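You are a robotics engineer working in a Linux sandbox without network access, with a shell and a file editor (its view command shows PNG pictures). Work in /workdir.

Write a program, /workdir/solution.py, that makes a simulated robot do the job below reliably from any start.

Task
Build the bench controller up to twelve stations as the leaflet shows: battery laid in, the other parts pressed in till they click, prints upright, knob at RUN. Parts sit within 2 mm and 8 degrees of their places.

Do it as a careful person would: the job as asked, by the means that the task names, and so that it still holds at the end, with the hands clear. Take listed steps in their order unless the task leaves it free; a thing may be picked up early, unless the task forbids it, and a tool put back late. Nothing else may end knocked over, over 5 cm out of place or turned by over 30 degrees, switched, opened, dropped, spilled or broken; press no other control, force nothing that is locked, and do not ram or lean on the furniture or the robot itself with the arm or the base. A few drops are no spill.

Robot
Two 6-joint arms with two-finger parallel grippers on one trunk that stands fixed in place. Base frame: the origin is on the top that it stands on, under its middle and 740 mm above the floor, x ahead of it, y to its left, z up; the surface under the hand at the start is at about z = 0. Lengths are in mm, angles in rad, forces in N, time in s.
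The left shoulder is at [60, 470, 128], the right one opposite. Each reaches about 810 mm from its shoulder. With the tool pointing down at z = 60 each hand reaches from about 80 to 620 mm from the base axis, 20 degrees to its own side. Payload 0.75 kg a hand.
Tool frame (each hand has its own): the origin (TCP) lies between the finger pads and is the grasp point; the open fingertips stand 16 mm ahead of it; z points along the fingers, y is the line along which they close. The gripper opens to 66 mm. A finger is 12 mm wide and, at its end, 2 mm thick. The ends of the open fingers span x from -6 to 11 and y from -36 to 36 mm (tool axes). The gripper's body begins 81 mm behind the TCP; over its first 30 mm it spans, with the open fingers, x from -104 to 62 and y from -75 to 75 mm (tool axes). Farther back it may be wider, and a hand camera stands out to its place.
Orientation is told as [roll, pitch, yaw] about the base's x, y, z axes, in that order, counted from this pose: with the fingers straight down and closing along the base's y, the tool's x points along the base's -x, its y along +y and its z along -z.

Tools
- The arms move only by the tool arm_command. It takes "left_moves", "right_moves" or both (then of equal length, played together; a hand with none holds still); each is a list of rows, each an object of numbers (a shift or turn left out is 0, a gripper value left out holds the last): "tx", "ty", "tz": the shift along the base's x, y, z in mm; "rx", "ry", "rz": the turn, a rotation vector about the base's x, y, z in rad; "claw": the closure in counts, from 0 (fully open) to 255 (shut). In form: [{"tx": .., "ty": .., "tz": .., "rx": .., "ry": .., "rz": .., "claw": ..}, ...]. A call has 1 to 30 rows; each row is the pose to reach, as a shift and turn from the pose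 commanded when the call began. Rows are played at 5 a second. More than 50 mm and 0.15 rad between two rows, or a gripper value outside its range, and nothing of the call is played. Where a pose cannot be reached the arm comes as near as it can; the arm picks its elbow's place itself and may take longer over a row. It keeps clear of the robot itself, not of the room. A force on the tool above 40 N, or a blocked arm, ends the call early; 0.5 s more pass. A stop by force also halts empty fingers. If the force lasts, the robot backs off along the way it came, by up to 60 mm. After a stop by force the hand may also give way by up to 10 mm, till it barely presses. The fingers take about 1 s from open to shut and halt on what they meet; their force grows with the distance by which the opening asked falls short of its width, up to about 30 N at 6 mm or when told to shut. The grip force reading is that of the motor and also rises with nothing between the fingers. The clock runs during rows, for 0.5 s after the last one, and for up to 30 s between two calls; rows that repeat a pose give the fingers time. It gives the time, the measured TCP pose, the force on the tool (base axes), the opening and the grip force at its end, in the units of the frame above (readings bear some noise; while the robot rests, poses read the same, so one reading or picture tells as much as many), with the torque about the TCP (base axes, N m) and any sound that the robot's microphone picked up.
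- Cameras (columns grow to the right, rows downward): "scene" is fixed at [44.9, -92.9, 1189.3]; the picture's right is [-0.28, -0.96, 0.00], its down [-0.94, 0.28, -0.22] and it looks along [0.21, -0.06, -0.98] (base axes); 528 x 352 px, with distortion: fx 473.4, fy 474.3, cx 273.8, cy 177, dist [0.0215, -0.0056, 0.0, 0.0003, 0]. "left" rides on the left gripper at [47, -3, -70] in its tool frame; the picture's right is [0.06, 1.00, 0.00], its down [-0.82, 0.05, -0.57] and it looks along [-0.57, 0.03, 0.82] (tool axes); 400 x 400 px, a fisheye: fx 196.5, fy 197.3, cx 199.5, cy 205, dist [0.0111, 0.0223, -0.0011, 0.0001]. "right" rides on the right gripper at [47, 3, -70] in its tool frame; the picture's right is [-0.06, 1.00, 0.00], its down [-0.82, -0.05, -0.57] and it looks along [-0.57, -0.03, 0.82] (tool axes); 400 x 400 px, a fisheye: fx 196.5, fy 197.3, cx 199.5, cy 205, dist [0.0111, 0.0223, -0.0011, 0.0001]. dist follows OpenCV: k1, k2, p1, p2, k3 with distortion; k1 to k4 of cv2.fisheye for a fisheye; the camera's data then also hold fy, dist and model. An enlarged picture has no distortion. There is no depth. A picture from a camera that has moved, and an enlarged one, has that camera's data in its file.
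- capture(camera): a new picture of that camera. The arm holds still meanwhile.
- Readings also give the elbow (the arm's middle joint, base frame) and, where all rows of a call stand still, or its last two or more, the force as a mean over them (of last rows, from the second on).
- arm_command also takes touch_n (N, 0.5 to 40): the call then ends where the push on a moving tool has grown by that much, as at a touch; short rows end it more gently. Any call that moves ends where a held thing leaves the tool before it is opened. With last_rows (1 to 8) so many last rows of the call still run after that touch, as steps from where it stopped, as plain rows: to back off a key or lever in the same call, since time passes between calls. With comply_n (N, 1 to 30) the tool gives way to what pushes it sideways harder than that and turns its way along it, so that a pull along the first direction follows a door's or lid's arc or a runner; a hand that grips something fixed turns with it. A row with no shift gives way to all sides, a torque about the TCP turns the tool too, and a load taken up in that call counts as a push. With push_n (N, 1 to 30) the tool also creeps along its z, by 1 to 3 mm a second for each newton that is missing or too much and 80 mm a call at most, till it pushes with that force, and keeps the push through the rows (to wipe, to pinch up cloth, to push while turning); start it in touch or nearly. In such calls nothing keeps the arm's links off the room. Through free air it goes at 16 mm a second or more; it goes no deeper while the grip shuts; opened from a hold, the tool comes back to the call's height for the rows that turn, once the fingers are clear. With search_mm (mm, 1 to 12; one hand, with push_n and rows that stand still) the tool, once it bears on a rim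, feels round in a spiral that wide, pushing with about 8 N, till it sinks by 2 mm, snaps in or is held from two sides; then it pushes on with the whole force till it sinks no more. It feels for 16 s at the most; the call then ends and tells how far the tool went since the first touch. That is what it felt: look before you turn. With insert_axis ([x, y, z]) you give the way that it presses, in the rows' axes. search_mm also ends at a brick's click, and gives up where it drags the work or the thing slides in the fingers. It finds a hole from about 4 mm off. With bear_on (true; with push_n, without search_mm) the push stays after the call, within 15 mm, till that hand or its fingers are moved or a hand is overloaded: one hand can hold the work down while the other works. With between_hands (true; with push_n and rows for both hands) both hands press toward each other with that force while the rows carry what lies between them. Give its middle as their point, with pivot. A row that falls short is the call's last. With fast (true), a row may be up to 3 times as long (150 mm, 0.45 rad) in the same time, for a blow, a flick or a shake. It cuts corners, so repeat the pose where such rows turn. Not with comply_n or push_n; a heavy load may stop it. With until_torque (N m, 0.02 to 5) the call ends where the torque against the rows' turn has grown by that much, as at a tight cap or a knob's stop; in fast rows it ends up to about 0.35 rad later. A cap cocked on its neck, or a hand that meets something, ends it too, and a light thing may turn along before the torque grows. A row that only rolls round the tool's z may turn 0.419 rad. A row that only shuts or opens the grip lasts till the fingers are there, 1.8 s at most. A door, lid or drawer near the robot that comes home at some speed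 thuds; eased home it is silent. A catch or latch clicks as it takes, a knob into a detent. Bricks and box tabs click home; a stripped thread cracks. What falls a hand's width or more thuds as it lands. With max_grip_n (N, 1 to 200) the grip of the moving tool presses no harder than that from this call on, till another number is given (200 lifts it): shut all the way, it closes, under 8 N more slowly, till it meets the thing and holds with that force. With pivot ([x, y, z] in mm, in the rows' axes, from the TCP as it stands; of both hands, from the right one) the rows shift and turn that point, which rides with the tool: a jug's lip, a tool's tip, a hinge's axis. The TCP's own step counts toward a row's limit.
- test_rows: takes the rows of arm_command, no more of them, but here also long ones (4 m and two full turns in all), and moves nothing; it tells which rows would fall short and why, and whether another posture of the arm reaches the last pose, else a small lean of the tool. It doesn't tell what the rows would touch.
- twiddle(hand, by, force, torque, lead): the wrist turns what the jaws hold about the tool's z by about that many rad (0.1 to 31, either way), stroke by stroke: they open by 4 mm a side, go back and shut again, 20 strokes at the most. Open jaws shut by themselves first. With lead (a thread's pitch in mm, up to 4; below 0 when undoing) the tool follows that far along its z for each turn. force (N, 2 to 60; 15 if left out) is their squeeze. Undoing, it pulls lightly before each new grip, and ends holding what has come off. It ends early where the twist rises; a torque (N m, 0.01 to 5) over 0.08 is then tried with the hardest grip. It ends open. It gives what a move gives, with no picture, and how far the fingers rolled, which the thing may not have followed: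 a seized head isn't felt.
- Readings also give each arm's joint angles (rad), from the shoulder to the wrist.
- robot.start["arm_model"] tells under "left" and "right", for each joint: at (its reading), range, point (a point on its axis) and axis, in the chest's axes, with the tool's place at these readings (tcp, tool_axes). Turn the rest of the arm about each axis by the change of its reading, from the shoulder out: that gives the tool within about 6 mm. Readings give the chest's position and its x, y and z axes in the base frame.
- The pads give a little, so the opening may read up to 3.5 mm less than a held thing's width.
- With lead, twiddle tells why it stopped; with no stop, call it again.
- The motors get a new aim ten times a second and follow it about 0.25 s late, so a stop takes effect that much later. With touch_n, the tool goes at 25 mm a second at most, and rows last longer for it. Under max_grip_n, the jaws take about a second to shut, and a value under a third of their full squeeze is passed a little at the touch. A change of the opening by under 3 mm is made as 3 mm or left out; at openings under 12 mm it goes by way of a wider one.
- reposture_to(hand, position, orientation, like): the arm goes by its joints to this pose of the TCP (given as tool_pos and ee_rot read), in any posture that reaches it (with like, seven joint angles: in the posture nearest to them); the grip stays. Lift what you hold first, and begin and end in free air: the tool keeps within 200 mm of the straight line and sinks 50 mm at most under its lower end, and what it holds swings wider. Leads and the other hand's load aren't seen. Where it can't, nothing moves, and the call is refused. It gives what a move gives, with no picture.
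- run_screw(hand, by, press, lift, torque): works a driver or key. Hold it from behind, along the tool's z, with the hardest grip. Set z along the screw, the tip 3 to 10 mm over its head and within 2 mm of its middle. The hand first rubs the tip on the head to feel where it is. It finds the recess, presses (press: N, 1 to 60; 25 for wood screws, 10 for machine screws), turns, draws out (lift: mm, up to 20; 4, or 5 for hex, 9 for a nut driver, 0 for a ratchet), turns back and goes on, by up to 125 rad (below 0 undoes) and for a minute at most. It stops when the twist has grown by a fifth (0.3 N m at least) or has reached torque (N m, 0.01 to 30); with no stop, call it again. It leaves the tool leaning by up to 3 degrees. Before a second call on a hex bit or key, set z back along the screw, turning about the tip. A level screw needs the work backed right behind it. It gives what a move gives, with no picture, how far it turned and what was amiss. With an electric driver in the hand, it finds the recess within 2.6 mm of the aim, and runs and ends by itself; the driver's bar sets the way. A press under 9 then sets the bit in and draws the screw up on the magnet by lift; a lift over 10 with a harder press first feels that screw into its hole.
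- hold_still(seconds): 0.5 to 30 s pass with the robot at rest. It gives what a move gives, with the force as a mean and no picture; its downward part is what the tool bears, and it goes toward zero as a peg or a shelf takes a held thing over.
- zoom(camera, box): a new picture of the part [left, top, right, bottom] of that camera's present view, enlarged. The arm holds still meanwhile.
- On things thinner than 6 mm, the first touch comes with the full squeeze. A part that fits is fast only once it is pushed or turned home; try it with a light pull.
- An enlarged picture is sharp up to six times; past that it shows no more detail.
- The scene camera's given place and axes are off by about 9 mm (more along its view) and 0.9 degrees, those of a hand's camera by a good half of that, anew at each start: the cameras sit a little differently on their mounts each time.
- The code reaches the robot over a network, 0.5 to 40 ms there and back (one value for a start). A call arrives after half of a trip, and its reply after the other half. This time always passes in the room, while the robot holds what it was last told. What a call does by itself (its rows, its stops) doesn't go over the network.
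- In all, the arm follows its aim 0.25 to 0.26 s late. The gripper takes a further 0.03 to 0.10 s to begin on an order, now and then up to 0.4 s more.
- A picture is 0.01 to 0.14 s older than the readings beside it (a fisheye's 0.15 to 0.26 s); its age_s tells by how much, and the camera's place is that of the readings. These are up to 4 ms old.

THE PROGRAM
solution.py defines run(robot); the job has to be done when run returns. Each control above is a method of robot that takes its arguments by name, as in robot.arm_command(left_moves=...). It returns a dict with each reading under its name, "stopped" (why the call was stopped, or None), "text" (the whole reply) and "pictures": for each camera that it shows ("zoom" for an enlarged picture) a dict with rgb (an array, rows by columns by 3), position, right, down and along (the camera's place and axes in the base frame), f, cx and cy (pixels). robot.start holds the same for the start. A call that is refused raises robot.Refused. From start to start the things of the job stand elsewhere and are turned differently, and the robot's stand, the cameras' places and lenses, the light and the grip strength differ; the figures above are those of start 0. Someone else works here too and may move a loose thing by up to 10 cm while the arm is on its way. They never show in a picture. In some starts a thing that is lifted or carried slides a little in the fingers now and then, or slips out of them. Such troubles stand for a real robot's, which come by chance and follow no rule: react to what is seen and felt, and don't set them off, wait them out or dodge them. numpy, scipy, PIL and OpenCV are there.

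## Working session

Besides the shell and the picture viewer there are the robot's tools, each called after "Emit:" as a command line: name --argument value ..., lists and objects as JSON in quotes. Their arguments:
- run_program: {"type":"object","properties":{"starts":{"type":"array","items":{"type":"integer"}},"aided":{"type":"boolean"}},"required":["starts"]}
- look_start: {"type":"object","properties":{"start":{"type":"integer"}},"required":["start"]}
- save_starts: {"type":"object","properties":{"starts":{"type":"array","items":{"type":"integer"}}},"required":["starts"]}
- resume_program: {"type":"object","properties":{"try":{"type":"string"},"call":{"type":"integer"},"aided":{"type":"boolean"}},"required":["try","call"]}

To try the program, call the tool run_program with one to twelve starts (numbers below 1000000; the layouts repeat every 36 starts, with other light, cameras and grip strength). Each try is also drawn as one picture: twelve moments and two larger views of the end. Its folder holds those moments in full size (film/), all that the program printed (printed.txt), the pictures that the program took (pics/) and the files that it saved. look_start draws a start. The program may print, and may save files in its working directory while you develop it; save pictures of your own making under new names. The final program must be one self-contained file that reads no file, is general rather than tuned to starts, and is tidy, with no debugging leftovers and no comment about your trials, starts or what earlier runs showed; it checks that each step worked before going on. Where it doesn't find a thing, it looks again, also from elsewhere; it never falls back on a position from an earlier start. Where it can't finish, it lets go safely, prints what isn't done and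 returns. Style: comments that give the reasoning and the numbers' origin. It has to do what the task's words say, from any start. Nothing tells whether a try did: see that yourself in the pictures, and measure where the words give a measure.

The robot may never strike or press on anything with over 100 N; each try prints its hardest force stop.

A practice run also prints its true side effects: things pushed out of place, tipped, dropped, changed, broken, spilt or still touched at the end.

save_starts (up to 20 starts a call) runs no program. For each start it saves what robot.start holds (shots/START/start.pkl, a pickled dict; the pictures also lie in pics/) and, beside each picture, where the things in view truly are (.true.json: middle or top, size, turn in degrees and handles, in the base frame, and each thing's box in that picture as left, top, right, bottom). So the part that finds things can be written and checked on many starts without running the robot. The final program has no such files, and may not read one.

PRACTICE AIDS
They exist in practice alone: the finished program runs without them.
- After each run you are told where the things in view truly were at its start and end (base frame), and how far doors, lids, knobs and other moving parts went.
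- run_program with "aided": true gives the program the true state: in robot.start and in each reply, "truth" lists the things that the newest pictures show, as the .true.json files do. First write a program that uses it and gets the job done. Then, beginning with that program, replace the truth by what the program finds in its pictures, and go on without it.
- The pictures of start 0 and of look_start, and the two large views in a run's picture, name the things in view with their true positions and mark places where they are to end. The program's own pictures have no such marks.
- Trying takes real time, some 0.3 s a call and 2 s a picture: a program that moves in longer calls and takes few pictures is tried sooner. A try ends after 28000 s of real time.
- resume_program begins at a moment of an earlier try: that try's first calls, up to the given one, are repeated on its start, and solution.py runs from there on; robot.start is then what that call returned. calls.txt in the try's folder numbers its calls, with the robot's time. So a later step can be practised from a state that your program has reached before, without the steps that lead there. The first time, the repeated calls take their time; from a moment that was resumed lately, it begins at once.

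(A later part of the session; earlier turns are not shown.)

```bash
cd /workdir && cat src/45_room.py src/50_arm.py src/55_calibration.py
```

```text
# ---------------------------------------------------------------------------------------------
# Keeping clear: the hand is a cloud of points and all else is boxes.
# ---------------------------------------------------------------------------------------------

def box_points(low, high, spacing):
    """A grid of points on a box's faces."""
    axes = [np.linspace(a, b, math.ceil((b - a) / spacing) + 1) for a, b in zip(low, high)]
    grid = np.array(list(itertools.product(*axes)))
    return grid[((grid == low) | (grid == high)).any(1)]


# The gripper's body within its stated bounds, as the other hand's camera shows it: the rail, the
# camera, the bracket opposite, and the motors up to the wrist.
BODY_POINTS = np.vstack([box_points(low, high, 26) for low, high in [
    ((-26, -75, -123), (24, 75, -97)), ((35, -18, -108), (59, 18, -86)),
    ((-107, -44, -152), (-55, 44, -110)), ((-45, -38, -250), (33, 38, -150))]])
# One shut finger's inner and outer face; it tapers over its last 54 mm, and its carriage is 58 mm wide.
FINGER_POINTS = np.array([
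    (side * min(5.1 + taper * back, 29), y, -back) for back in (0, 3, 6, 10, 14, 19, 25, 32, 42, 54, 68, 84)
    for y, taper in ((0.096 * back, 0.337), (1.5 + 0.437 * min(back, 54), 0.215)) for side in (-1, 0, 1)])


def finger_points(opening):
    one = FINGER_POINTS + EY * opening / 2
    return np.vstack([one, one * [1, -1, 1]])


def box(T, corners, padding=0.0):
    """An obstacle: the box around corners that are given in the frame T, padded all round."""
    low, high = np.min(corners, 0), np.max(corners, 0)
    return inv(T @ pose((low + high) / 2)), (high - low) / 2, padding


class Room:
    """The obstacles at one moment; the bench itself is the plane z = 0."""

    def __init__(self, boxes):
        self.frames, self.halves, self.paddings = map(np.array, zip(*boxes))

    def distances(self, points, which=slice(None)):
        frames = self.frames[which]
        out = np.abs(frames[:, :3, :3] @ points.T + frames[:, :3, 3:]) - self.halves[which, :, None]
        return (np.sqrt((np.maximum(out, 0) ** 2).sum(1)) + np.minimum(out.max(1), 0)
                - self.paddings[which, None])

    def clearance(self, points):
        """The least distance of the points from the boxes, told up to 30 mm."""
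        middle = points.mean(0, keepdims=True)
        near = self.distances(middle)[:, 0] < np.linalg.norm(points - middle, axis=1).max() + 30
        return self.distances(points, near).min(initial=30)

    def hides(self, points, eye, grow=0.0):
        """Which points lie in or behind a box, grown by that much, as seen from the eye."""
        hidden = np.zeros(len(points), bool)
        for frame, half in zip(self.frames, self.halves + grow):
            start = apply(frame, points)
            way = apply(frame, eye) - start + 1e-9
            a, b = (-half - start) / way, (half - start) / way
            hidden |= np.minimum(a, b).max(1, initial=0) < np.maximum(a, b).min(1, initial=1)
        return hidden


def column(T, radius, low, high, padding=0.0):
    """An eight-sided obstacle round the z axis of T, as four crossed boxes."""
    return [box(T @ pose(R=turn(EZ * k * 45 * DEG)), [(-radius, -0.41 * radius, low), (radius, 0.41 * radius, high)],
                padding) for k in range(4)]


def fixture_boxes(shoulders):
    """The camera mast, whose boom leans back by 17 degrees, and the arms' feet and motors."""
    mast = pose(np.mean(shoulders, 0) * [1, 1, 0] - EX * 60)
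    boxes = [*column(mast, 53, 0, 70),
             box(mast @ pose(EZ * 70, turn(EY * -17 * DEG)), [(-25, -25, 0), (25, 25, 600)], 10)]
    for shoulder in shoulders:  # the robot won't bring a hand within about 97 mm of an arm's axis
        foot = pose(shoulder * [1, 1, 0])
        boxes += column(foot, 103, 0, 20) + column(foot, 70, 0, 165, 24)
    return boxes


def housing_boxes(housing, leaflet):
    """The housing with its board and cover posts, and what stands behind it."""
    solids = [*HOUSING.screens, prism(rect(0, 0, *HOUSING_SIZE), 0, 52), prism(rect(34, -83, 208, 23), 0, 64),
              prism(rect(0, 0, 342, 240), 0, 15), prism(rect(88, 58, 6, 6), 0, 88)]
    solids += [prism(rect(x, y, 7, 7), 0, 80) for x in (-70, 138.5) for y in (-104, -1)]
    # A carton and a spool are kept in the bench's back corners; each is given 15 mm all round.
    solids.append(prism(rect(472, 368, 160, 125), 0, 80))
    return ([box(housing, solid.corners) for solid in solids] + column(housing @ pose((-515, 372, 0)), 80, 0, 105)
            + [box(housing @ leaflet, [(-212, 0, -150), (212, 310, 0)], 4)])


# ---------------------------------------------------------------------------------------------
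# An arm. Its links and joint ranges are those of robot.start['arm_model']. The six joints are
# waist, shoulder, elbow, forearm roll, wrist pitch and tool roll.
# ---------------------------------------------------------------------------------------------

UPPER_ARM, FOREARM, HAND = np.array([59.55, 0, 300]), 300.0, 199.8
TCP_TO_GRIPPER = pose((3.1, 0, TIP_AHEAD))  # the fingers' ends span x from -6 to 11
# The ranges less room for corrections. The elbow keeps 7 mm short of full stretch, and the wrist
# off its singularity at pitch 0.
JOINTS_LOW = np.array([-2.2, -1.2, 0.5, -2.3, 0.2, -2.9])
JOINTS_HIGH = np.array([2.2, 1.16, 2.9, 2.3, 2.08, 2.9])
# Measured in small steps: friction holds a joint till its aim is this far ahead (the low end of
# what was seen, so that corrections don't overshoot), and gravity shifts that band by SAG.
FRICTION_LAG = np.array([2, 11, 5, 2, 3, 3]) * 1e-3
SAG = np.array([0, 6, 3, 0, 8, 0]) * 1e-3
# N mm a rad, from how the torque read at each joint grows with its distance from its aim.
JOINT_STIFFNESS = np.array([43, 265, 227, 78, 50, 10]) * 1e3
PARKED = np.array([0, -0.5, 1.9, 0, 1.74, 0])  # the tool points down at about (280, +-470, 260)


class Setback(Exception):
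    """A step did not go as planned; the work goes on from a new look."""


class Arm:
    def __init__(self, robot, side):
        self.robot, self.side, self.sign = robot, side, 1 if side == 'left' else -1
        self.shoulder = np.array([60.0, 470 * self.sign, 128])
        self.offsets, self.stand = np.zeros(6), np.eye(4)  # its errors, see Calibration
        self.heading = np.zeros(6)  # the way that each joint last went
        self.sounds, self.awkward = '', []  # what was heard, and postures in which a step failed
        self.part, self.grasp = None, None  # what it holds, and the gripper's pose in that part's frame
        self.read(robot.start)
        self.aim, self.swaying = self.q - SAG, False
        self.lens = robot.start['pictures'][side]
        self.stated_mount = inv(self.links(self.q)[0] @ TCP_TO_GRIPPER) @ stated_camera(self.lens)
        self.mount, self.bench_colour = self.stated_mount, None

    def links(self, q):
        """The TCP's pose, and a point and the direction of each joint's axis."""
        upper = turn(EZ * q[0]) @ turn(EY * q[1])
        fore = upper @ turn(EY * q[2])
        rolled = fore @ turn(EZ * q[3])
        hand = rolled @ turn(EY * q[4]) @ turn(EZ * q[5])
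        elbow = self.shoulder + upper @ UPPER_ARM
        wrist = elbow + fore[:, 2] * FOREARM
        return (pose(wrist + hand[:, 2] * HAND, hand),
                np.array([self.shoulder, self.shoulder, elbow, wrist, wrist, wrist]),
                np.array([EZ, upper[:, 1], upper[:, 1], fore[:, 2], rolled[:, 1], hand[:, 2]]))

    def jacobian(self, q, point):
        """Shift and turn (base axes) of a point that rides on the hand, for each joint."""
        _, points, axes = self.links(q)
        return np.c_[np.cross(axes, point - points), axes].T

    def gripper(self, q=None):
        """Where the gripper truly is at these joint readings, or now."""
        return self.stand @ self.links((self.q if q is None else q) + self.offsets)[0] @ TCP_TO_GRIPPER

    def solve(self, gripper, leeway=0.0):
        """The joint readings that put the gripper there, elbow up; None if it can't be reached."""
        gripper = inv(self.stand) @ gripper
        R = gripper[:3, :3]
        x, y, z = gripper[:3, 3] - R @ (TCP_TO_GRIPPER[:3, 3] + EZ * HAND) - self.shoulder
        upper, span = math.hypot(*UPPER_ARM), math.hypot(x, y, z)
        if not 20 < span < upper + FOREARM:
            return None
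        slope, waist = math.atan2(math.hypot(x, y), z), math.atan2(y, x)
        shoulder = (slope - math.acos((upper ** 2 + span ** 2 - FOREARM ** 2) / (2 * upper * span))
                    - math.atan2(UPPER_ARM[0], UPPER_ARM[2]))
        fore = slope + math.acos((FOREARM ** 2 + span ** 2 - upper ** 2) / (2 * FOREARM * span))
        M = (turn(EZ * waist) @ turn(EY * fore)).T @ R
        q = np.array([waist, shoulder, fore - shoulder, math.atan2(M[1, 2], M[0, 2]),
                      math.atan2(math.hypot(M[0, 2], M[1, 2]), M[2, 2]),
                      math.atan2(M[2, 1], -M[2, 0])]) - self.offsets
        return q if ((q > JOINTS_LOW - leeway) & (q < JOINTS_HIGH + leeway)).all() else None

    def refine(self, tcp):
        """The joints are read to 1 mrad only; this brings them in line with the finer TCP pose."""
        now = self.links(self.q)[0]
        weight = np.array([1, 1, 1, 200, 200, 200])
        J = self.jacobian(self.q, now[:3, 3]) * weight[:, None]
        self.q = self.q + np.linalg.solve(J.T @ J + 400 * np.eye(6), J.T @ (gap(now, tcp) * weight))

    def read(self, reply):
        mirror = np.array([-self.sign, 1, 1, -self.sign, 1, -self.sign])
        self.q = np.array(reply[f'{self.side}_joint angles'])[[0, 1, 3, 4, 5, 6]] * mirror
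        roll, pitch, yaw = reply[f'{self.side}_ee_rot']
        self.refine(pose(reply[f'{self.side}_tool_pos'],
                         turn(EZ * yaw) @ turn(EY * pitch) @ turn(EX * roll) @ DOWN))
        self.opening, self.reply = reply[f'{self.side}_grip_width'], reply
        self.sounds += reply.get('heard') or ''

    def play(self, aims, opening=None):
        """Sends joint aims as rows, 20 to a call so that a row's turn stays under half a turn."""
        for first in range(0, len(aims), 20):
            start, part = self.links(self.aim)[0], aims[first:first + 20]
            rows = [dict(zip(('tx', 'ty', 'tz', 'rx', 'ry', 'rz'), gap(start, self.links(q)[0]).tolist()))
                    for q in part]
            if opening is not None:
                rows[0]['claw'] = round(255 * (1 - min(max(opening / FULL_OPENING, 0), 1)))
            try:
                self.read(self.robot.arm_command(**{f'{self.side}_moves': rows}))
            except self.robot.Refused as refusal:
                raise Setback(f'a move was refused: {refusal}') from refusal
            self.aim, self.swaying = part[-1], True
            if self.reply['stopped'] or 'out of reach' in self.reply['text']:
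                self.aim, self.heading = self.q - SAG, np.zeros(6)
                return False
        return True

    def between(self, a, b, stride=44.0):
        """Evenly spaced joint values after a and up to b, within a row's 50 mm and 0.15 rad."""
        count = 1
        while True:
            qs = np.linspace(a, b, count + 1)
            poses = [self.links(q)[0] for q in qs]
            moves = np.linalg.norm(np.reshape(list(map(gap, poses, poses[1:])), (-1, 2, 3)), axis=2)
            excess = (moves / [stride, 0.14]).max()
            if excess <= 1:
                return list(qs[1:])
            count = math.ceil(count * excess)

    def move(self, path, stride=44.0, opening=None, trust=0.7):
        """Goes through free air by these joint readings, aiming ahead by what friction takes."""
        aims, last = [self.aim], self.q
        for q in path:
            self.heading = np.where(np.abs(q - last) > 0.0015 + FRICTION_LAG / 8, np.sign(q - last), self.heading)
            aims += self.between(aims[-1], q - SAG + FRICTION_LAG * self.heading, stride)
            last = q
        if len(aims) > 2:  # the soft arm overshoots unless it eases in
            aims.insert(-1, 0.2 * aims[-2] + 0.8 * aims[-1])
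        if not self.play(aims[1:], opening):
            if not self.reply['stopped']:
                self.awkward.append(last)
            raise Setback(f'the {self.side} arm fell short: {self.reply["stopped"] or "out of reach"}')
        # The robot doesn't tell its aim, so that is reckoned anew from where the arm came to rest.
        # Each aim errs by some 2 mrad by chance, which is why one move isn't trusted in full.
        self.aim = self.aim + trust * (self.q - last)

    def settle(self, gripper, within=(0.7, 1.5, 0.025), tries=8):
        """Corrects the gripper's pose till it is within so many mm across, mm in height and rad."""
        for _ in range(tries):
            miss = gap(self.gripper(), gripper)
            if (np.array([math.hypot(*miss[:2]), abs(miss[2]), np.linalg.norm(miss[3:])]) < within).all():
                return True
            self.move([self.reach(gripper)], trust=0.6)
        return False

    def reach(self, gripper):
        q = self.solve(gripper, leeway=0.05)
        if q is None:
            raise Setback(f'out of the {self.side} arm\'s reach')
        return q

    def straight(self, gripper, stride=20.0, **options):
        """Moves the fingertips along a straight line."""
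        start = self.gripper()
        way = gap(start, gripper)
        shares = np.linspace(0, 1, math.ceil(np.linalg.norm(way[:3]) / stride) + 1)[1:]
        self.move([self.reach(pose(start[:3, 3] + s * way[:3], turn(s * way[3:]) @ start[:3, :3]))
                   for s in shares], **options)

    def lifted(self, q, height):
        """Joint readings with the fingertips that much higher; at full stretch the hand leans out."""
        G = raised(self.gripper(q), height)
        outward = unit(np.cross(G[:3, 3] - self.shoulder, EZ))
        for lean in sorted(np.linspace(-0.6, 0.6, 121), key=abs):
            higher = self.solve(pose(G[:3, 3], turn(outward * lean) @ G[:3, :3]), leeway=0.05)
            if higher is not None and np.abs(higher - q).max() < 1.2:
                return higher
        return q

    def glide(self, q, heights):
        """Moves the fingertips up or down, through these heights over their place at q."""
        self.move([self.lifted(q, height) for height in heights])

    def rise(self):
        self.glide(self.q, (4, 10, 19, 31, 45))

    def lean(self, rest, force):
        """Aims beyond `rest` by what each joint gives under that force, to push straight down."""
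        tips = (self.links(self.q)[0] @ TCP_TO_GRIPPER)[:3, 3]
        return self.play(self.between(self.aim, rest - force * self.jacobian(self.q, tips)[2] / JOINT_STIFFNESS))

    def push(self):
        """How hard the hand bears down."""
        return self.reply[f'{self.side}_contact_force'][2]

    def has_clicked(self):
        """Whether a part was heard to snap home, and not to pop out again."""
        return self.sounds.count('snap') > self.sounds.count('pop')

    def reluctance(self, q):
        """A cost that steers away from postures in which a step has failed."""
        return sum(4 * max(0, 1 - np.linalg.norm((q - bad) * [4, 4, 4, 1, 1, 0.5])) for bad in self.awkward)

    def is_parked(self):
        return np.abs(self.q - PARKED)[:3].max() < 0.1

    def camera(self, q=None):
        return self.gripper(q) @ self.mount

    def set_fingers(self, opening):
        self.play([self.aim], opening)

    def rest(self, seconds):
        self.read(self.robot.hold_still(seconds=seconds))
        self.swaying = False

    def look(self, point, radius):
        """An enlarged picture of the ball around a point; the lens is close to equidistant."""
        ray = apply(inv(self.camera()), point)
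        f, size = self.lens['f'], self.lens['rgb'].shape[0]
        centre = [self.lens['cx'], self.lens['cy']] + unit(ray[:2]) * f * math.acos(unit(ray)[2])
        half = np.clip(f * math.atan2(radius, np.linalg.norm(ray)), size / 12, 0.42 * size)
        centre = np.clip(centre, half + 20, size - half - 20)
        return self.zoom([*(centre - half), *(centre + half)])

    def zoom(self, box):
        if self.swaying:  # a picture is up to 0.26 s older than the readings that go with it
            self.rest(0.5)
        reply = self.robot.zoom(camera=self.side, box=[float(v) for v in box])
        data, self.sounds = reply['pictures']['zoom'], self.sounds + (reply.get('heard') or '')
        self.refine(stated_camera(data) @ inv(TCP_TO_GRIPPER @ self.stated_mount))
        return Picture(data, self.camera(), self.bench_colour)

    def look_wide(self):
        return self.zoom(np.array([0.08, 0.08, 0.92, 0.92]) * self.lens['rgb'].shape[0])

    def fingers(self):
        """The fingers as they stand in the camera's way."""
        return [(solid, self.gripper()) for solid in finger_solids(self.opening, 75)]

    def sees(self, q, points, room, margin):
        """Which points its camera shows well at q with the fingers open, with so many mm to spare."""
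        camera = self.camera(q)
        rays = unit(points - camera[:3, 3])
        # Enlarged pictures reach 52 degrees from the lens's axis, and flat views tell little.
        seen = (rays @ camera[:3, 2] > math.cos((46 - margin / 5) * DEG)) & (rays[:, 2] < -0.6)
        for solid in finger_solids(FULL_OPENING, 75):  # three times nearer, so a third of the margin
            seen[seen] = ~solid.hides(apply(inv(self.gripper(q)), points[seen]), self.mount[:3, 3], margin / 3)
        seen[seen] = ~room.hides(points[seen], camera[:3, 3], margin * 0.7)
        return seen

    def load_pose(self):
        return self.gripper() @ inv(self.grasp)


class Calibration:
    """Solves for both arms' joint offsets and camera mounts, and for the housing's place.

    The fingertips lie millimetres and degrees from where they are read, but a constant offset
    at each joint accounts for that to about 0.5 mm. Every sighting of the housing, which stands
    still, tells of the offsets, and every sighting of the fingers tells of the mount.
    """

    # Spreads of the unknowns. For each arm: the offsets, the wrist's being the larger, the
    # mount's stated errors, and a shift and tilt of the whole arm.
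    # Then the housing, which stands level on the bench.
    SPREADS = np.array(([0.012] * 3 + [0.04] * 3 + [5] * 3 + [0.008] * 3
                        + [5, 5, 1.5, 0.004, 0.004, 0.001]) * 2
                       + [30, 30, 0.3, 0.001, 0.001, 0.1])

    def __init__(self, arms, housing):
        self.arms, self.sightings, self.x = arms, [], np.zeros(42)
        self.first = self.housing = pose(housing[:3, 3] * [1, 1, 0], turn(EZ * rotvec(housing)[2]))

    def add(self, arm, picture, fit, of_fingers=False):
        seen = inv(picture.camera) @ fit.T
        # On top of the picture's own errors, the readings are good to 0.2 mm and 1 mrad.
        play = np.linalg.inv(stiffness([0.2] * 3 + [0.001] * 3, seen))
        covariance = 2 * np.linalg.inv(fit.information + 1e-3 * np.eye(6)) + play @ play.T
        if of_fingers:  # their shape is too roughly known to tell how the camera is turned
            covariance += np.diag([0, 0, 0, 0.01, 0.01, 0.01]) ** 2
        weight = np.linalg.inv(np.linalg.cholesky(covariance))
        self.sightings.append((arm, None if of_fingers else arm.q, seen, weight))
        for _ in range(10):
            if self.improve() < 0.003:
                break

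    def improve(self):
        """One Gauss-Newton step, in which sightings that disagree with the rest count less."""
        normal, pull = np.diag(self.SPREADS ** -2), -self.x / self.SPREADS ** 2
        for arm, q, seen, weight in self.sightings:
            J, at = np.zeros((6, 42)), 18 * self.arms.index(arm)
            J[:, at + 6:at + 12] = stiffness(np.ones(6), inv(seen))
            if q is None:
                miss = unstep(inv(arm.mount @ seen))
            else:
                T = arm.gripper(q) @ arm.mount @ seen
                miss = unstep(inv(T) @ self.housing)
                J[:, at:at + 6] = np.kron(np.eye(2), T[:3, :3].T) @ arm.jacobian(q + arm.offsets, T[:3, 3])
                J[:, at + 12:at + 18] = stiffness(np.ones(6), inv(T) @ pose(arm.shoulder))
                J[:, 36:] = -np.eye(6)
            J, miss = weight @ J, weight @ miss
            share = min(1, 4 / max(np.linalg.norm(miss), 1e-9))
            normal, pull = normal + share * J.T @ J, pull + share * J.T @ miss
        change = np.linalg.solve(normal, pull)
        self.x = self.x + change
        for arm, x in zip(self.arms, self.x[:36].reshape(2, 18)):
            arm.offsets, arm.mount = x[:6], arm.stated_mount @ step(x[6:12])
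            arm.stand = pose(arm.shoulder) @ step(x[12:]) @ pose(-arm.shoulder)
        self.housing = self.first @ step(self.x[36:])
        return np.abs(change / self.SPREADS).max()
```

```bash
cd /workdir && cat src/60_bench.py src/65_scout.py
```

```text
# ---------------------------------------------------------------------------------------------
# Getting about. One arm works at a time, while the other is parked.
# ---------------------------------------------------------------------------------------------

# Places of the housing to look at, from how far, and with what lean of the tool in degrees.
CALIBRATION_VIEWS = [(0, 0, 220, 0), (0, 0, 150, 25), (-60, -60, 100, 0), (40, 40, 110, 35),
                     (60, -60, 100, 20), (-80, 40, 120, 40), (0, -40, 90, 0), (0, 0, 130, 30)]


def effort(a, b):
    """Roughly the seconds that a move between two sets of joint values takes."""
    return np.linalg.norm((a - b) * [2.2, 2.2, 2, 1.4, 1.4, 1.4])


class Bench:
    """The two arms, what is known of the things around them, and moving and looking among these."""

    def __init__(self, robot):
        self.robot = robot
        self.arms = [Arm(robot, 'left'), Arm(robot, 'right')]
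        self.calibration, self.parts = None, []
        self.shunned = []  # places where a part could not be put down
        self.leaflet = pose(EY * 190, turn(EX * LEAFLET_SLOPE))  # taken as close till it is seen

    @property
    def housing(self):
        return self.calibration.housing

    def room(self, without=None):
        boxes = fixture_boxes([apply(arm.stand, arm.shoulder) for arm in self.arms])
        if self.calibration:
            boxes += housing_boxes(self.housing, self.leaflet)
        return Room(boxes + [box(place, solid.corners) for solid, place in self.part_solids(without)])

    def part_solids(self, without=None):
        return [(solid, part.T) for part in self.parts if part is not without for solid in part.kind.shape.solids]

    def blockers(self, arm, picture, point, radius, without=None):
        """What hides some of the ball around a point in the arm's picture."""
        solids = arm.fingers() + self.part_solids(without) + [(solid, self.housing) for solid in HOUSING.screens]
        return [(solid, place) for solid, place in solids
                if solid.hides(apply(inv(place), [point]), apply(inv(place), picture.camera[:3, 3]), radius)[0]]

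    @staticmethod
    def leeway(arm, q, room, hand):
        """How far the hand (points in the gripper's frame) and the forearm are from anything."""
        points, (_, joints, _) = apply(arm.gripper(q), hand), arm.links(q)
        forearm = room.distances(np.linspace(joints[2], joints[3], 8)).min() - 35
        return min(room.clearance(points), points[:, 2].min(), forearm)

    def route(self, arm, goal, room, hand):
        """The lowest of some ways to the goal that is clear; None if none is."""
        def ways():
            yield []
            for a, b in sorted(itertools.product((20, 70, 120, 180), repeat=2), key=sum):
                yield [arm.lifted(start, a), arm.lifted(goal, b)]
            for a, b in itertools.product((120, 30), repeat=2):
                yield [arm.lifted(start, a), *[np.r_[q[0], PARKED[1:5], q[5]] for q in (start, goal)],
                       arm.lifted(goal, b)]

        def is_clear(q, margin):
            tips = arm.gripper(q)[:3, 3]  # the given ends may be nearer to things than the margin
            return self.leeway(arm, q, room, hand) > min(
                margin, *[free - 3 + margin * np.linalg.norm((tips - end)[:2]) / 150 for end, free in ends])

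        start = arm.q
        ends = [(arm.gripper(q)[:3, 3], self.leeway(arm, q, room, hand)) for q in (start, goal)]
        for margin in (22, 11):  # the arm cuts corners by up to a centimetre
            for way in ways():
                stops = [start, *way, goal]
                if all(is_clear(q, margin) for a, b in zip(stops, stops[1:]) for q in arm.between(a, b, 25)):
                    return stops[1:]
        return None

    def travel(self, arm, goal, opening=FULL_OPENING):
        """Goes to these joint readings with what it holds, or else with the fingers so far open."""
        for other in self.arms:
            if other is not arm and not other.is_parked():
                self.park(other)
        hand = [BODY_POINTS, finger_points(arm.opening if arm.part else opening)]
        if arm.part:
            hand.append(apply(inv(arm.grasp), arm.part.hull))
        way = self.route(arm, goal, self.room(arm.part), np.vstack(hand))
        if way is None:
            arm.awkward.append(goal)
            raise Setback(f'no clear way for the {arm.side} arm')
        arm.move(way, opening=None if arm.part else opening)

    def park(self, arm):
        goal = np.r_[PARKED[:5], np.clip(arm.q[5], -1.5, 1.5)]
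        way = self.route(arm, goal, self.room(), np.vstack([BODY_POINTS, finger_points(arm.opening)]))
        arm.move(way or [arm.lifted(arm.q, 120), np.r_[arm.q[0], goal[1:]], goal])

    def viewpoints(self, arm, point, distance, leans, without=None):
        """Joint readings at which the tool points at a place from that far and the camera sees it."""
        room, options = self.room(without), []
        hand = np.vstack([BODY_POINTS, finger_points(FULL_OPENING)])
        for lean, bearing, roll in itertools.product(leans, range(0, 360, 45), range(0, 360, 45)):
            if lean or not bearing:
                R = turn(turn(EZ * bearing * DEG) @ EX * lean * DEG) @ turn(EZ * roll * DEG) @ DOWN
                q = arm.solve(pose(point - R[:, 2] * distance, R))
                if q is not None:
                    options.append((effort(arm.q, q) + 0.02 * abs(lean - leans[0]) + 2 * arm.reluctance(q), q))
        for _, q in sorted(options, key=lambda option: option[0]):
            eye = arm.camera(q)[:3, 3]
            if (self.leeway(arm, q, room, hand) > 25
                    and not room.hides([point + unit(eye - point) * 22], eye, grow=6)[0]):
                yield q

    def overlook(self, arm, point, distance, places):
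        """Goes to the viewpoint for a point from which most of these places show; False if none."""
        room = self.room()
        options = list(itertools.islice(self.viewpoints(arm, point, distance, (0, 20, 35, 50)), 30))
        if options:
            self.travel(arm, max(options, key=lambda q: math.sqrt(arm.sees(q, places, room, 14).sum())
                                 - 0.5 * effort(arm.q, q)))
        return bool(options)

    def first_sight(self):
        """The housing's rough pose by the scene camera or, if an arm hides it there, by a hand's."""
        data = self.robot.capture(camera='scene')['pictures']['scene']
        fit = find_housing(Picture(data, stated_camera(data)))
        for height, arm in itertools.product((260, 200), self.arms):
            if fit.support < 0.33:  # a wrong fit finds a fifth of the edges at most
                across = turn(EX * -arm.sign * 30 * DEG) @ turn(EZ * -arm.sign * 90 * DEG) @ DOWN
                self.travel(arm, arm.reach(pose((330, 0.7 * height * arm.sign, height), across)))
                fit = find_housing(arm.look_wide(), arm.fingers())
                note('lookout', arm, fit.edges and fit.edges.picture, fit)
        if fit.support < 0.33:
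            raise Setback('the housing was not found')
        return fit.T

    def sight_housing(self, arm, point, radius, reach):
        """Looks at the housing around a point and adds that to the calibration, if it shows well."""
        picture, blockers = arm.look(point, radius), arm.fingers()
        hold, scale = stiffness([20] * 3 + [0.1] * 3), picture.scale_at(point)
        rough = fit_edges(picture, HOUSING_OUTLINE, self.housing, hold, reach * scale, blockers)
        fit = fit_edges(picture, HOUSING, rough.T, hold, 2.5 * scale, blockers)
        if fit.support < 0.6:
            fit = fit_edges(picture, HOUSING, find_housing(picture, blockers).T, hold, 3, blockers)
        note('housing', arm, picture, fit)
        if fit.support < 0.6 or fit.count < 120:
            return False
        self.calibration.add(arm, picture, fit)
        return True

    def sight_fingers(self, arm):
        picture = arm.zoom((100, 130, 300, 330))
        picture.camera = arm.mount
        arm.bench_colour = np.percentile(picture.rgb.reshape(-1, 3), 75, axis=0)
        fit = find_fingers(picture, arm.opening)
        note('fingers', arm, picture, fit)
        if fit.support > 0.8:
            self.calibration.add(arm, picture, fit, of_fingers=True)
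        return fit.support > 0.8

    def calibrate_arm(self, arm):
        found = 0
        for x, roll in itertools.product((330, 430), (0, 1, 2, -1, -2)):  # till bare bench is behind them
            if found < 2:
                self.travel(arm, arm.reach(pose((x, 470 * arm.sign, 110), turn(EZ * roll) @ DOWN)))
                found += self.sight_fingers(arm)
        postures = []
        for x, y, distance, lean in CALIBRATION_VIEWS * 2:
            point = apply(self.housing, (x, y, RIM_Z))
            options = list(itertools.islice(self.viewpoints(arm, point, distance, (lean, lean + 20)), 40))
            if options:  # the more the postures differ, the better the joints' errors are told apart
                self.travel(arm, max(options, key=lambda q: min([np.linalg.norm(q - p) for p in postures], default=0)
                                     - 0.2 * effort(arm.q, q)))
                if self.sight_housing(arm, point, 0.56 * (distance + 90), reach=30 if len(postures) < 2 else 8):
                    postures.append(arm.q)
            if len(postures) == len(CALIBRATION_VIEWS):
                break
        if len(postures) < 3:
            raise Setback(f'the {arm.side} camera does not show the housing well enough')

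    def get_ready(self):
        """Calibrates both arms on the housing and finds the leaflet."""
        # The hand that is further over on its own side goes first, out of the other's way.
        for arm in sorted(self.arms, key=lambda arm: -arm.sign * arm.gripper()[1, 3]):
            self.park(arm)
        self.calibration, views = Calibration(self.arms, self.first_sight()), []
        for arm in self.arms:
            self.calibrate_arm(arm)
            before_leaflet = apply(self.housing, box_points((-240, 170, 60), (240, 200, 100), 20))
            self.overlook(arm, before_leaflet.mean(0), 240, before_leaflet)
            views.append((arm.look_wide(), arm.fingers()))
            note('leaflet', arm, views[-1][0])
        self.leaflet = find_leaflet(views, self.housing)


# ---------------------------------------------------------------------------------------------
# Finding the loose parts with the hand cameras.
# ---------------------------------------------------------------------------------------------

class Lost(Setback):
    """A part has to be looked for, beginning at the point."""

    def __init__(self, text, point):
        super().__init__(text)
        self.point = point


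class Part:
    """A part that has been seen; socket is where it has been fitted, if it has."""

    def __init__(self, kind, T):
        self.kind, self.socket = kind, None
        self.hull = box_points(kind.shape.corners.min(0), kind.shape.corners.max(0), 12)
        self.put(T)

    def put(self, T):
        """It has just come to lie there, so earlier pictures of it no longer count."""
        self.T, self.guesses, self.views, self.lead = T, [T], [], 0.0

    @property
    def middle(self):
        return apply(self.T, self.kind.shape.middle)

    def same(self, A, B):
        """Whether two poses are one way of lying."""
        shape, columns = self.kind.shape, [2] if self.kind.is_round else [0, 1, 2]
        return (np.linalg.norm(apply(A, shape.middle) - apply(B, shape.middle)) < 5
                and np.abs(A[:3, columns] - B[:3, columns]).max() < 0.3)

    def weigh(self, picture, blockers, reach):
        """Takes the pose that best explains all its pictures; returns the fit in this new one.

        Several ways of lying can look alike from one side; lead is the best one's margin.
        """
        self.views = self.views[-3:] + [(picture, blockers)]
        found = find_part(picture, self.kind, self.middle * [1, 1, 0], reach, blockers)
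        tried, ranking = [], []
        for T in [fit.T for fit in found[:5]] + self.guesses:
            if not any(self.same(T, other) for other in tried):
                tried.append(T)
                fits = [fit_lying(view, self.kind, T, hiding) for view, hiding in self.views]
                ranking.append((sum(map(evidence, fits)), fits[-1]))
        ranking.sort(key=lambda entry: -entry[0])
        score, best = ranking[0]
        self.lead = score - max([s for s, fit in ranking if not self.same(fit.T, best.T)], default=0)
        self.T, self.guesses = best.T, [fit.T for _, fit in ranking[:5]]
        return best


class Scout:
    """Searches the bench for parts and keeps the bench's list of them up to date."""

    KINDS = [COVER, BATTERY, LINK, CAP, FUSE, GREEN_BLOCK, MODULE, KNOB, WHITE_BLOCK]

    def __init__(self, bench):
        self.bench = bench

    def missing(self):
        """The kinds of which fewer are known than the job takes."""
        return [kind for kind in self.KINDS if sum(part.kind is kind for part in self.bench.parts)
                < sum(socket.kind is kind for socket in JOB)]

    def in_range(self, points):
        """Which points are in reach on the bench, which is 1.4 m wide with the housing in its middle."""
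        x, y, _ = apply(inv(self.bench.housing), points).T
        reach = np.min([np.linalg.norm(points - arm.shoulder, axis=1) for arm in self.bench.arms], 0)
        return (np.abs(x) < 650) & (y < 330) & (points[:, 0] > 0) & (reach < 720)

    def arms_for(self, point):
        """The arms, the better placed first; changing arms takes time, so the one at work is favoured."""
        return sorted(self.bench.arms, key=lambda arm: np.linalg.norm(point - arm.shoulder) + 150 * arm.is_parked())

    def survey(self, distance, start, radius=math.inf):
        """Scans the bench around start from that far, till nothing is missing or all of it is seen."""
        bench = self.bench
        cells = level(np.array(list(itertools.product(range(10, 720, 25), range(-825, 826, 25)))), 10)
        cells = cells[self.in_range(cells) & (bench.room().distances(cells).min(0) > 12)
                      & (np.linalg.norm((cells - start)[:, :2], axis=1) < radius)]
        while len(cells) and self.missing():
            # Next comes the place with the most unseen bench around it, and not far to go.
            apart = np.linalg.norm(cells[:, None] - cells, axis=2)
            start = cells[np.argmax(np.sqrt((apart < 0.7 * distance).sum(1)) - np.linalg.norm(cells - start, axis=1) / 90)]
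            try:
                nearby = cells[np.linalg.norm(cells - start, axis=1) < 1.5 * distance]
                arm = next((arm for arm in self.arms_for(start) if bench.overlook(arm, start, distance, nearby)), None)
                unseen = self.sweep(arm, cells) if arm else cells
            except Setback as setback:
                print(f'Passing over a view: {setback}.')
                unseen = cells
            cells = unseen if len(unseen) < len(cells) else cells[np.linalg.norm(cells - start, axis=1) > 55]

    def sweep(self, arm, cells):
        """Scans all the cells that show from where the arm is; returns the others."""
        left = arm.sees(arm.q, cells, self.bench.room(), 14)
        unseen, radius = cells[~left], 0.55 * arm.camera()[2, 3]
        while left.any():
            todo = cells[left]
            point = todo[(np.linalg.norm(todo[:, None] - todo, axis=2) < radius).sum(1).argmax()]
            picture = self.scan(arm, point, radius)
            left &= ~picture.holds(picture.pixels(cells), 16) & (cells != point).any(1)
        return unseen

    def scan(self, arm, point, radius):
        """Takes a wide picture around a point, and a close one of each new spot of a part's colour."""
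        picture = arm.look(point, radius)
        plane, count = pose((*point[:2], 10)), round(1.8 * radius)
        view, inside = top_view(picture, plane, (2 * count, 2 * count), 0.5)
        across = np.arange(count) * 2 + 1 - count
        grid = apply(plane, np.dstack([*np.meshgrid(across, across), np.zeros((count, count))]))
        inside[inside] = self.in_range(grid[inside])

        def bare():
            seen = inside.copy()
            seen[inside] = arm.sees(arm.q, grid[inside], self.bench.room(), 5)
            return seen

        seen = bare()
        if seen.sum() > 2000:
            arm.bench_colour = picture.bench = np.percentile(view[seen], 70, axis=0)
        note('scan', arm, picture, point=point, radius=radius)
        for kind in self.KINDS:
            # Any part may have been moved here, but the white one has too many lookalikes to try them all.
            if kind is not WHITE_BLOCK or kind in self.missing():
                for spot in spots(view, seen, picture.bench, kind):
                    if seen[spot] and self.identify(arm, kind, grid[spot]):
                        seen = bare()
        return picture

    def identify(self, arm, kind, point):
        """Adds the part that lies at this point, if one of that colour does."""
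        reach = 8 + 0.25 * kind.shape.radius
        radius = kind.shape.radius + reach
        picture = arm.look(point, radius + 10)
        blockers = self.bench.blockers(arm, picture, point, radius)
        rivals = [Part(k, pose(point * [1, 1, 0]) @ k.rests[0]) for k in ([MODULE, KNOB] if kind is MODULE else [kind])]
        fit, part = max(((part.weigh(picture, blockers, reach), part) for part in rivals),
                        key=lambda entry: evidence(entry[0]))
        is_new = shows(fit, part.kind) and self.bench.room().clearance(part.middle[None]) > 3
        note('identify', arm, picture, fit, name=part.kind.name, point=point, ok=is_new, lead=part.lead, ev=evidence(fit))
        if is_new:
            self.bench.parts.append(part)
        return is_new

    def check(self, arm, part):
        """Looks at a known part from where the arm is; False if it doesn't show there."""
        reach = 6 if part.views else 12  # one that has just been let go may have toppled
        point, radius = part.middle, part.kind.shape.radius + reach + 2
        picture = arm.look(point, radius + 8)
        trial = copy.copy(part)
        fit = trial.weigh(picture, self.bench.blockers(arm, picture, point, radius, part), reach)
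        note('check', arm, picture, fit, name=part.kind.name, point=point, ok=shows(fit, part.kind), lead=trial.lead, ev=evidence(fit))
        if not shows(fit, part.kind):
            return False
        vars(part).update(vars(trial))
        return True

    def examine(self, part):
        """Looks at a part from as new a side as can be reached; it is lost if it doesn't show twice."""
        point = part.middle
        sides = [unit(view.camera[:3, 3] - point) for view, _ in part.views]

        def merit(arm, q):
            side = unit(arm.camera(q)[:3, 3] - point)
            return (min([np.linalg.norm(side - s) for s in sides] + [0.9]) - 2 * max(0.62 - side[2], 0)
                    - 0.1 * effort(arm.q, q) - arm.reluctance(q))

        misses = 0
        for arm, distance in itertools.product(self.arms_for(point), (55, 100, 160)):
            options = list(self.bench.viewpoints(arm, point, distance + part.kind.shape.radius, (0, 20, 40), part))
            if options and misses < 2:
                self.bench.travel(arm, max(options, key=lambda q: merit(arm, q)))
                if self.check(arm, part):
                    return
                sides.append(unit(arm.camera()[:3, 3] - point))
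                misses += 1
        self.bench.parts.remove(part)
        raise Lost(f'the {part.kind.name} is not where it was', point)
```

```bash
cd /workdir && cat src/70_plan.py src/75_slide.py
```

```text
# ---------------------------------------------------------------------------------------------
# Planning. A part that lies on its side, or beyond the reach of the arm that can fit it, is put
# down on a free spot and gripped anew. The cheapest chain of such carries is searched for.
# ---------------------------------------------------------------------------------------------

HOVER = 50  # the height from which a hand comes straight down on a part or a socket


class Grasp:
    """A way to hold a part.

    T is the gripper's pose in the part's frame and width what it grips; the fingers need an
    opening of `span` to get round that.
    """

    def __init__(self, T, width, span, cost=0.0):
        self.T, self.width, self.span, self.cost = T, width, span, cost


def finger_span(shape, T, width):
    """The least opening at which the fingers pass a shape, also 2 mm to either side; None if none does."""
    for span in np.arange(width, min(width + 21, FULL_OPENING - 7), 2):
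        fingers = apply(T, np.vstack([finger_points(span + 0.5) + EX * x for x in (-2, 2)]))
        if not any(solid.contains(fingers).any() for solid in shape.solids):
            return span
    return None


def square_grasps(kind):
    """Each grip from all round.

    With 28 steps a part is stood up by leaning the hand 4/7 of a quarter turn toward its camera
    and then 3/7 toward its bulky side, which both just clear the bench.
    """
    for (point, axis, width, cost), sign, k in itertools.product(kind.grips, (1, -1), range(28)):
        top = EZ - axis * axis[2]
        z = turn(axis * k * 2 * math.pi / 28) @ (-EZ if top.any() else EX)
        # A leaning fingertip dips by its corner, so it is set that much higher.
        T = pose(point + top * 2.5 * math.hypot(*z[:2]), np.c_[np.cross(sign * axis, z), sign * axis, z])
        fingers = apply(T, finger_points(width + 0.5))
        if not any(solid.contains(fingers).any() for solid in kind.shape.solids):
            yield Grasp(T, width, width, cost)


def makeshift_grasps(part):
    """Grips by the top 6 mm of a part as it lies, with the fingers twisted and askew to its faces."""
    shape, up = part.kind.shape, part.T[2, :3]
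    for (point, axis, width, cost), sign in itertools.product(part.kind.grips, (1, -1)):
        if abs(axis @ up) > 0.5 or width < 10:  # a module's fin is too small for this
            continue
        y = unit(sign * (axis - up * (axis @ up)))
        square = pose(point + up * ((shape.corners - point) @ up - 6).max(), np.c_[np.cross(up, y), y, -up])
        for twist, lean, skew in itertools.product(*[np.linspace(-most, most, count) * DEG
                                                     for most, count in ((40, 9), (48, 25), (21, 7))]):
            T = square @ pose(R=turn(EZ * twist) @ turn(EY * lean) @ turn(EX * skew))
            span = finger_span(shape, T, width)
            if span and width * math.sin(abs(twist)) < 16:  # else a fingertip would miss its face
                yield Grasp(T, width, span, cost + 40 * skew ** 2 + 12 * twist ** 2)


class Carry:
    """One arm takes a part and lets it go at the target pose; `fits` if that is in its socket."""

    def __init__(self, part, arm, grasp, target, fits=False):
        self.part, self.arm, self.grasp, self.target, self.fits = part, arm, grasp, target, fits


class Planner:
    """Plans for one part, with all else standing as it does now."""

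    REGRIP_COST = 3.0

    def __init__(self, bench, part):
        self.bench, self.part, self.room = bench, part, bench.room(part)

    def opening(self, grasp, T, fitting=False):
        """A cost for how tight it is around the fingers at pose T, and how far they should open."""
        options = []
        for spare in (8, 5) if fitting else (18, 12, 7, 3):
            opening = np.clip(grasp.span + spare, 15, FULL_OPENING)  # under 12 mm they go by way of a wider one
            fingers = apply(T @ grasp.T, finger_points(opening))
            free = min(self.room.clearance(fingers), fingers[:, 2].min())
            options.append((0.6 * max(4 - free, 0) + 60 / spare ** 2 if free > 0 else math.inf, opening))
            if free > 4:
                break
        return min(options)

    def rate(self, arm, grasp, T, fitting=False):
        """The cost of holding the part so at pose T; infinite if that can't be done."""
        G = T @ grasp.T
        tilt = math.acos(np.clip(-G[2, 2], -1, 1))
        q = arm.solve(G) if tilt < (45 if fitting else 60) * DEG else None
        if q is None or arm.solve(raised(G, 25 if fitting else 8)) is None:
            return math.inf
        body = min(self.bench.leeway(arm, q, self.room, BODY_POINTS),
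                   self.room.clearance(apply(raised(G, HOVER), BODY_POINTS)))
        if body < 4:
            return math.inf
        # A nearly stretched elbow or a nearly straight wrist makes the arm clumsy.
        return (grasp.cost + arm.reluctance(q) + (9 if fitting else 1) * tilt ** 2 + 10 * G[2, 1] ** 2
                + 0.1 * max(22 - body, 0) + (10 if fitting else 4) * max(0.8 - q[2], 0) + 6 * max(0.55 - q[4], 0)
                + 20 * max(0.1 - min(*(q - JOINTS_LOW), *(JOINTS_HIGH - q)), 0)
                + self.opening(grasp, T, fitting)[0])

    def free_spots(self, *wishes):
        """Roomy places on the bench; each wish is a count and a function that tells places' drawbacks."""
        cells = level(np.array(list(itertools.product(range(70, 581, 15), range(-690, 691, 15)))), 12)
        free = self.room.distances(cells).min(0) - self.part.kind.shape.radius
        for spot in self.bench.shunned:
            free = np.minimum(free, np.linalg.norm(cells - spot, axis=1) - 60)
        usable = (free > 15) & (np.abs(apply(inv(self.bench.housing), cells)[:, 0]) < 560)
        cells, free, spots = cells[usable] * [1, 1, 0], np.minimum(free[usable], 70), []
        reaches = [np.linalg.norm(cells - arm.shoulder * [1, 1, 0], axis=1) for arm in self.bench.arms]
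        for count, drawback in wishes:
            merit = free - drawback(*reaches, np.linalg.norm(cells - self.part.middle, axis=1))
            for _ in range(min(count, len(cells))):
                spots.append(cells[merit.argmax()])
                merit[np.linalg.norm(cells - spots[-1], axis=1) < 270 / count] = -math.inf
        return spots

    @staticmethod
    def stages(spots, rests):
        return [pose(spot, turn(EZ * yaw * DEG)) @ rest for spot in spots for rest in rests for yaw in range(0, 360, 30)]

    def plan(self, socket):
        """The first carry on the cheapest way into the socket; None if there is no way."""
        def costs(poses, fitting=False):
            return np.reshape([self.rate(*hold, T, fitting) for T in poses for hold in holds], (-1, len(holds)))

        kind, seat = self.part.kind, self.bench.housing @ socket.place
        holds = list(itertools.product(self.bench.arms, square_grasps(kind)))
        seats = [seat @ pose(R=turn(EZ * yaw * DEG)) for yaw in range(0, 360 if kind.is_round else 1, 30)]
        take, fit = costs([self.part.T])[0], costs(seats, fitting=True)
        if math.isinf(take.min()):
            return None
        # Some stopovers are within both arms' reach, and others are handy for one of them.
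        spots = self.free_spots((5, lambda left, right, way: 0.5 * np.maximum(left, right) + 0.02 * way),
                                (2, lambda left, right, way: 0.3 * np.abs(left - 370) + 0.02 * way),
                                (2, lambda left, right, way: 0.3 * np.abs(right - 370) + 0.02 * way))
        targets, put = seats, costs([])
        # More stopovers are weighed only while the best way so far is a poor one. A round part
        # would roll off if it were laid on its side.
        for rests, good_enough in (([], 5), (kind.rests[:1], 25), ([] if kind.is_round else kind.rests[1:], 0)):
            stages = self.stages(spots, rests)
            targets, put, onward = targets + stages, np.vstack([put, costs(stages)]), fit
            for _ in range(3):
                from_stage = (put + onward.min(0)).min(1, keepdims=True)
                onward = np.vstack([fit, put + self.REGRIP_COST + from_stage])
            total = take + onward
            if total.min() < good_enough:
                break
        if math.isinf(total.min()):
            return None
        target, hold = np.unravel_index(total.argmin(), total.shape)
        trace('plan cost %.1f take %.1f' % (total.min(), take[hold]))
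        return Carry(self.part, *holds[hold], targets[target], target < len(seats))

    def fetch(self):
        """A short carry out of a tight place, by a makeshift grasp; None if there is none."""
        part = self.part
        holds = [(self.rate(arm, grasp, part.T), arm, grasp)
                 for grasp in makeshift_grasps(part) for arm in self.bench.arms]
        for cost, arm, grasp in sorted(holds, key=lambda hold: hold[0])[:10]:
            spots = self.free_spots((5, lambda left, right, way: 0.25 * way + np.abs(
                (left if arm.side == 'left' else right) - 370).clip(min=150)))
            stages = self.stages(spots, [pose(-part.middle * [1, 1, 0]) @ part.T])
            # Such a grasp is a weak one, so the part is turned and carried as little as can be.
            totals = [cost + self.rate(arm, grasp, T) + np.abs(gap(part.T, T)) @ [0.01, 0.01, 0, 0, 0, 1] for T in stages]
            if min(totals, default=math.inf) < math.inf:
                trace('fetch cost %.1f take %.1f' % (min(totals), cost))
                return Carry(part, arm, grasp, stages[np.argmin(totals)])
        return None


# ---------------------------------------------------------------------------------------------
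# Handling the parts.
# ---------------------------------------------------------------------------------------------

def silhouette(picture, solids):
    """The mask of (solid, pose) pairs in a picture."""
    mask = np.zeros(picture.rgb.shape[:2], np.uint8)
    for solid, place in solids:
        pixels = np.clip(picture.pixels(apply(place, solid.corners)), -9999, 9999)
        cv2.fillConvexPoly(mask, cv2.convexHull(pixels.astype(np.int32)), 1)
    return mask


def fine_detail(picture):
    """A picture's lines and prints, evened out for light and contrast; 0.1 keeps the grain down."""
    tone = np.sqrt(picture.rgb.mean(2) + 5)
    detail = cv2.GaussianBlur(tone, (0, 0), 1.5) - cv2.GaussianBlur(tone, (0, 0), 3.5)
    return detail / np.sqrt(cv2.GaussianBlur(detail ** 2, (0, 0), 8) + 0.1 ** 2)


class SlideWatch:
    """Measures how a part sits in the fingers before it is lifted, and tells later if that has changed."""

    def __init__(self, arm):
        self.arm, self.shape = arm, arm.part.kind.shape
        self.middle = apply(inv(arm.grasp), self.shape.middle)
        picture = self.look()
        # It still stands flat, so only its place along the pads and a slight twist are in doubt.
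        fit = self.fit(picture, [1, 0.4, 0.2, 0.001, 0.001, 0.02], 2)
        note('learn', arm, picture, fit, name=arm.part.kind.name, grasp=arm.grasp); trace('learn %.2f' % fit.support, unstep(inv(arm.gripper()) @ fit.T @ arm.grasp) / [1, 1, 1, DEG, DEG, DEG])
        arm.grasp, self.support = inv(fit.T) @ arm.gripper(), fit.support
        body, rim = silhouette(picture, [(solid, fit.T) for solid in self.shape.solids]), np.ones((11, 11), np.uint8)
        self.marks = fine_detail(picture) * (cv2.erode(body, rim) > cv2.dilate(silhouette(picture, arm.fingers()), rim))

    def look(self):
        return self.arm.look(apply(self.arm.gripper(), self.middle), 1.1 * self.shape.radius + 10)

    def fit(self, picture, sigmas, reach):
        G, T = self.arm.gripper(), self.arm.load_pose()
        along_pads = unit(np.cross(G[:3, 1], EZ))
        frame = pose(G[:3, 3], np.c_[along_pads, np.cross(EZ, along_pads), EZ])
        return fit_edges(picture, self.shape, T, stiffness(sigmas, inv(frame) @ T),
                         reach * picture.scale_at(G[:3, 3]), self.arm.fingers())

    def has_slid(self):
        """Dark parts lose their edges over the housing and plain ones have few marks, so either will do."""
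        picture = self.look()
        fit = self.fit(picture, [0.05, 0.05, 0.05, 0.001, 0.001, 0.002], 0.6)
        match = cv2.matchTemplate(np.pad(fine_detail(picture), 24), self.marks, cv2.TM_CCORR)
        shift = np.linalg.norm(np.array(cv2.minMaxLoc(match)[3]) - 24) / picture.scale_at(self.arm.gripper()[:3, 3])
        note('held', self.arm, picture, fit, name=self.arm.part.kind.name, grasp=self.arm.grasp); trace('held %.2f shift %.2f' % (fit.support / max(self.support, .01), shift))
        return fit.support < 0.68 * self.support and shift > 0.6  # the pads give by up to 0.5 mm
```

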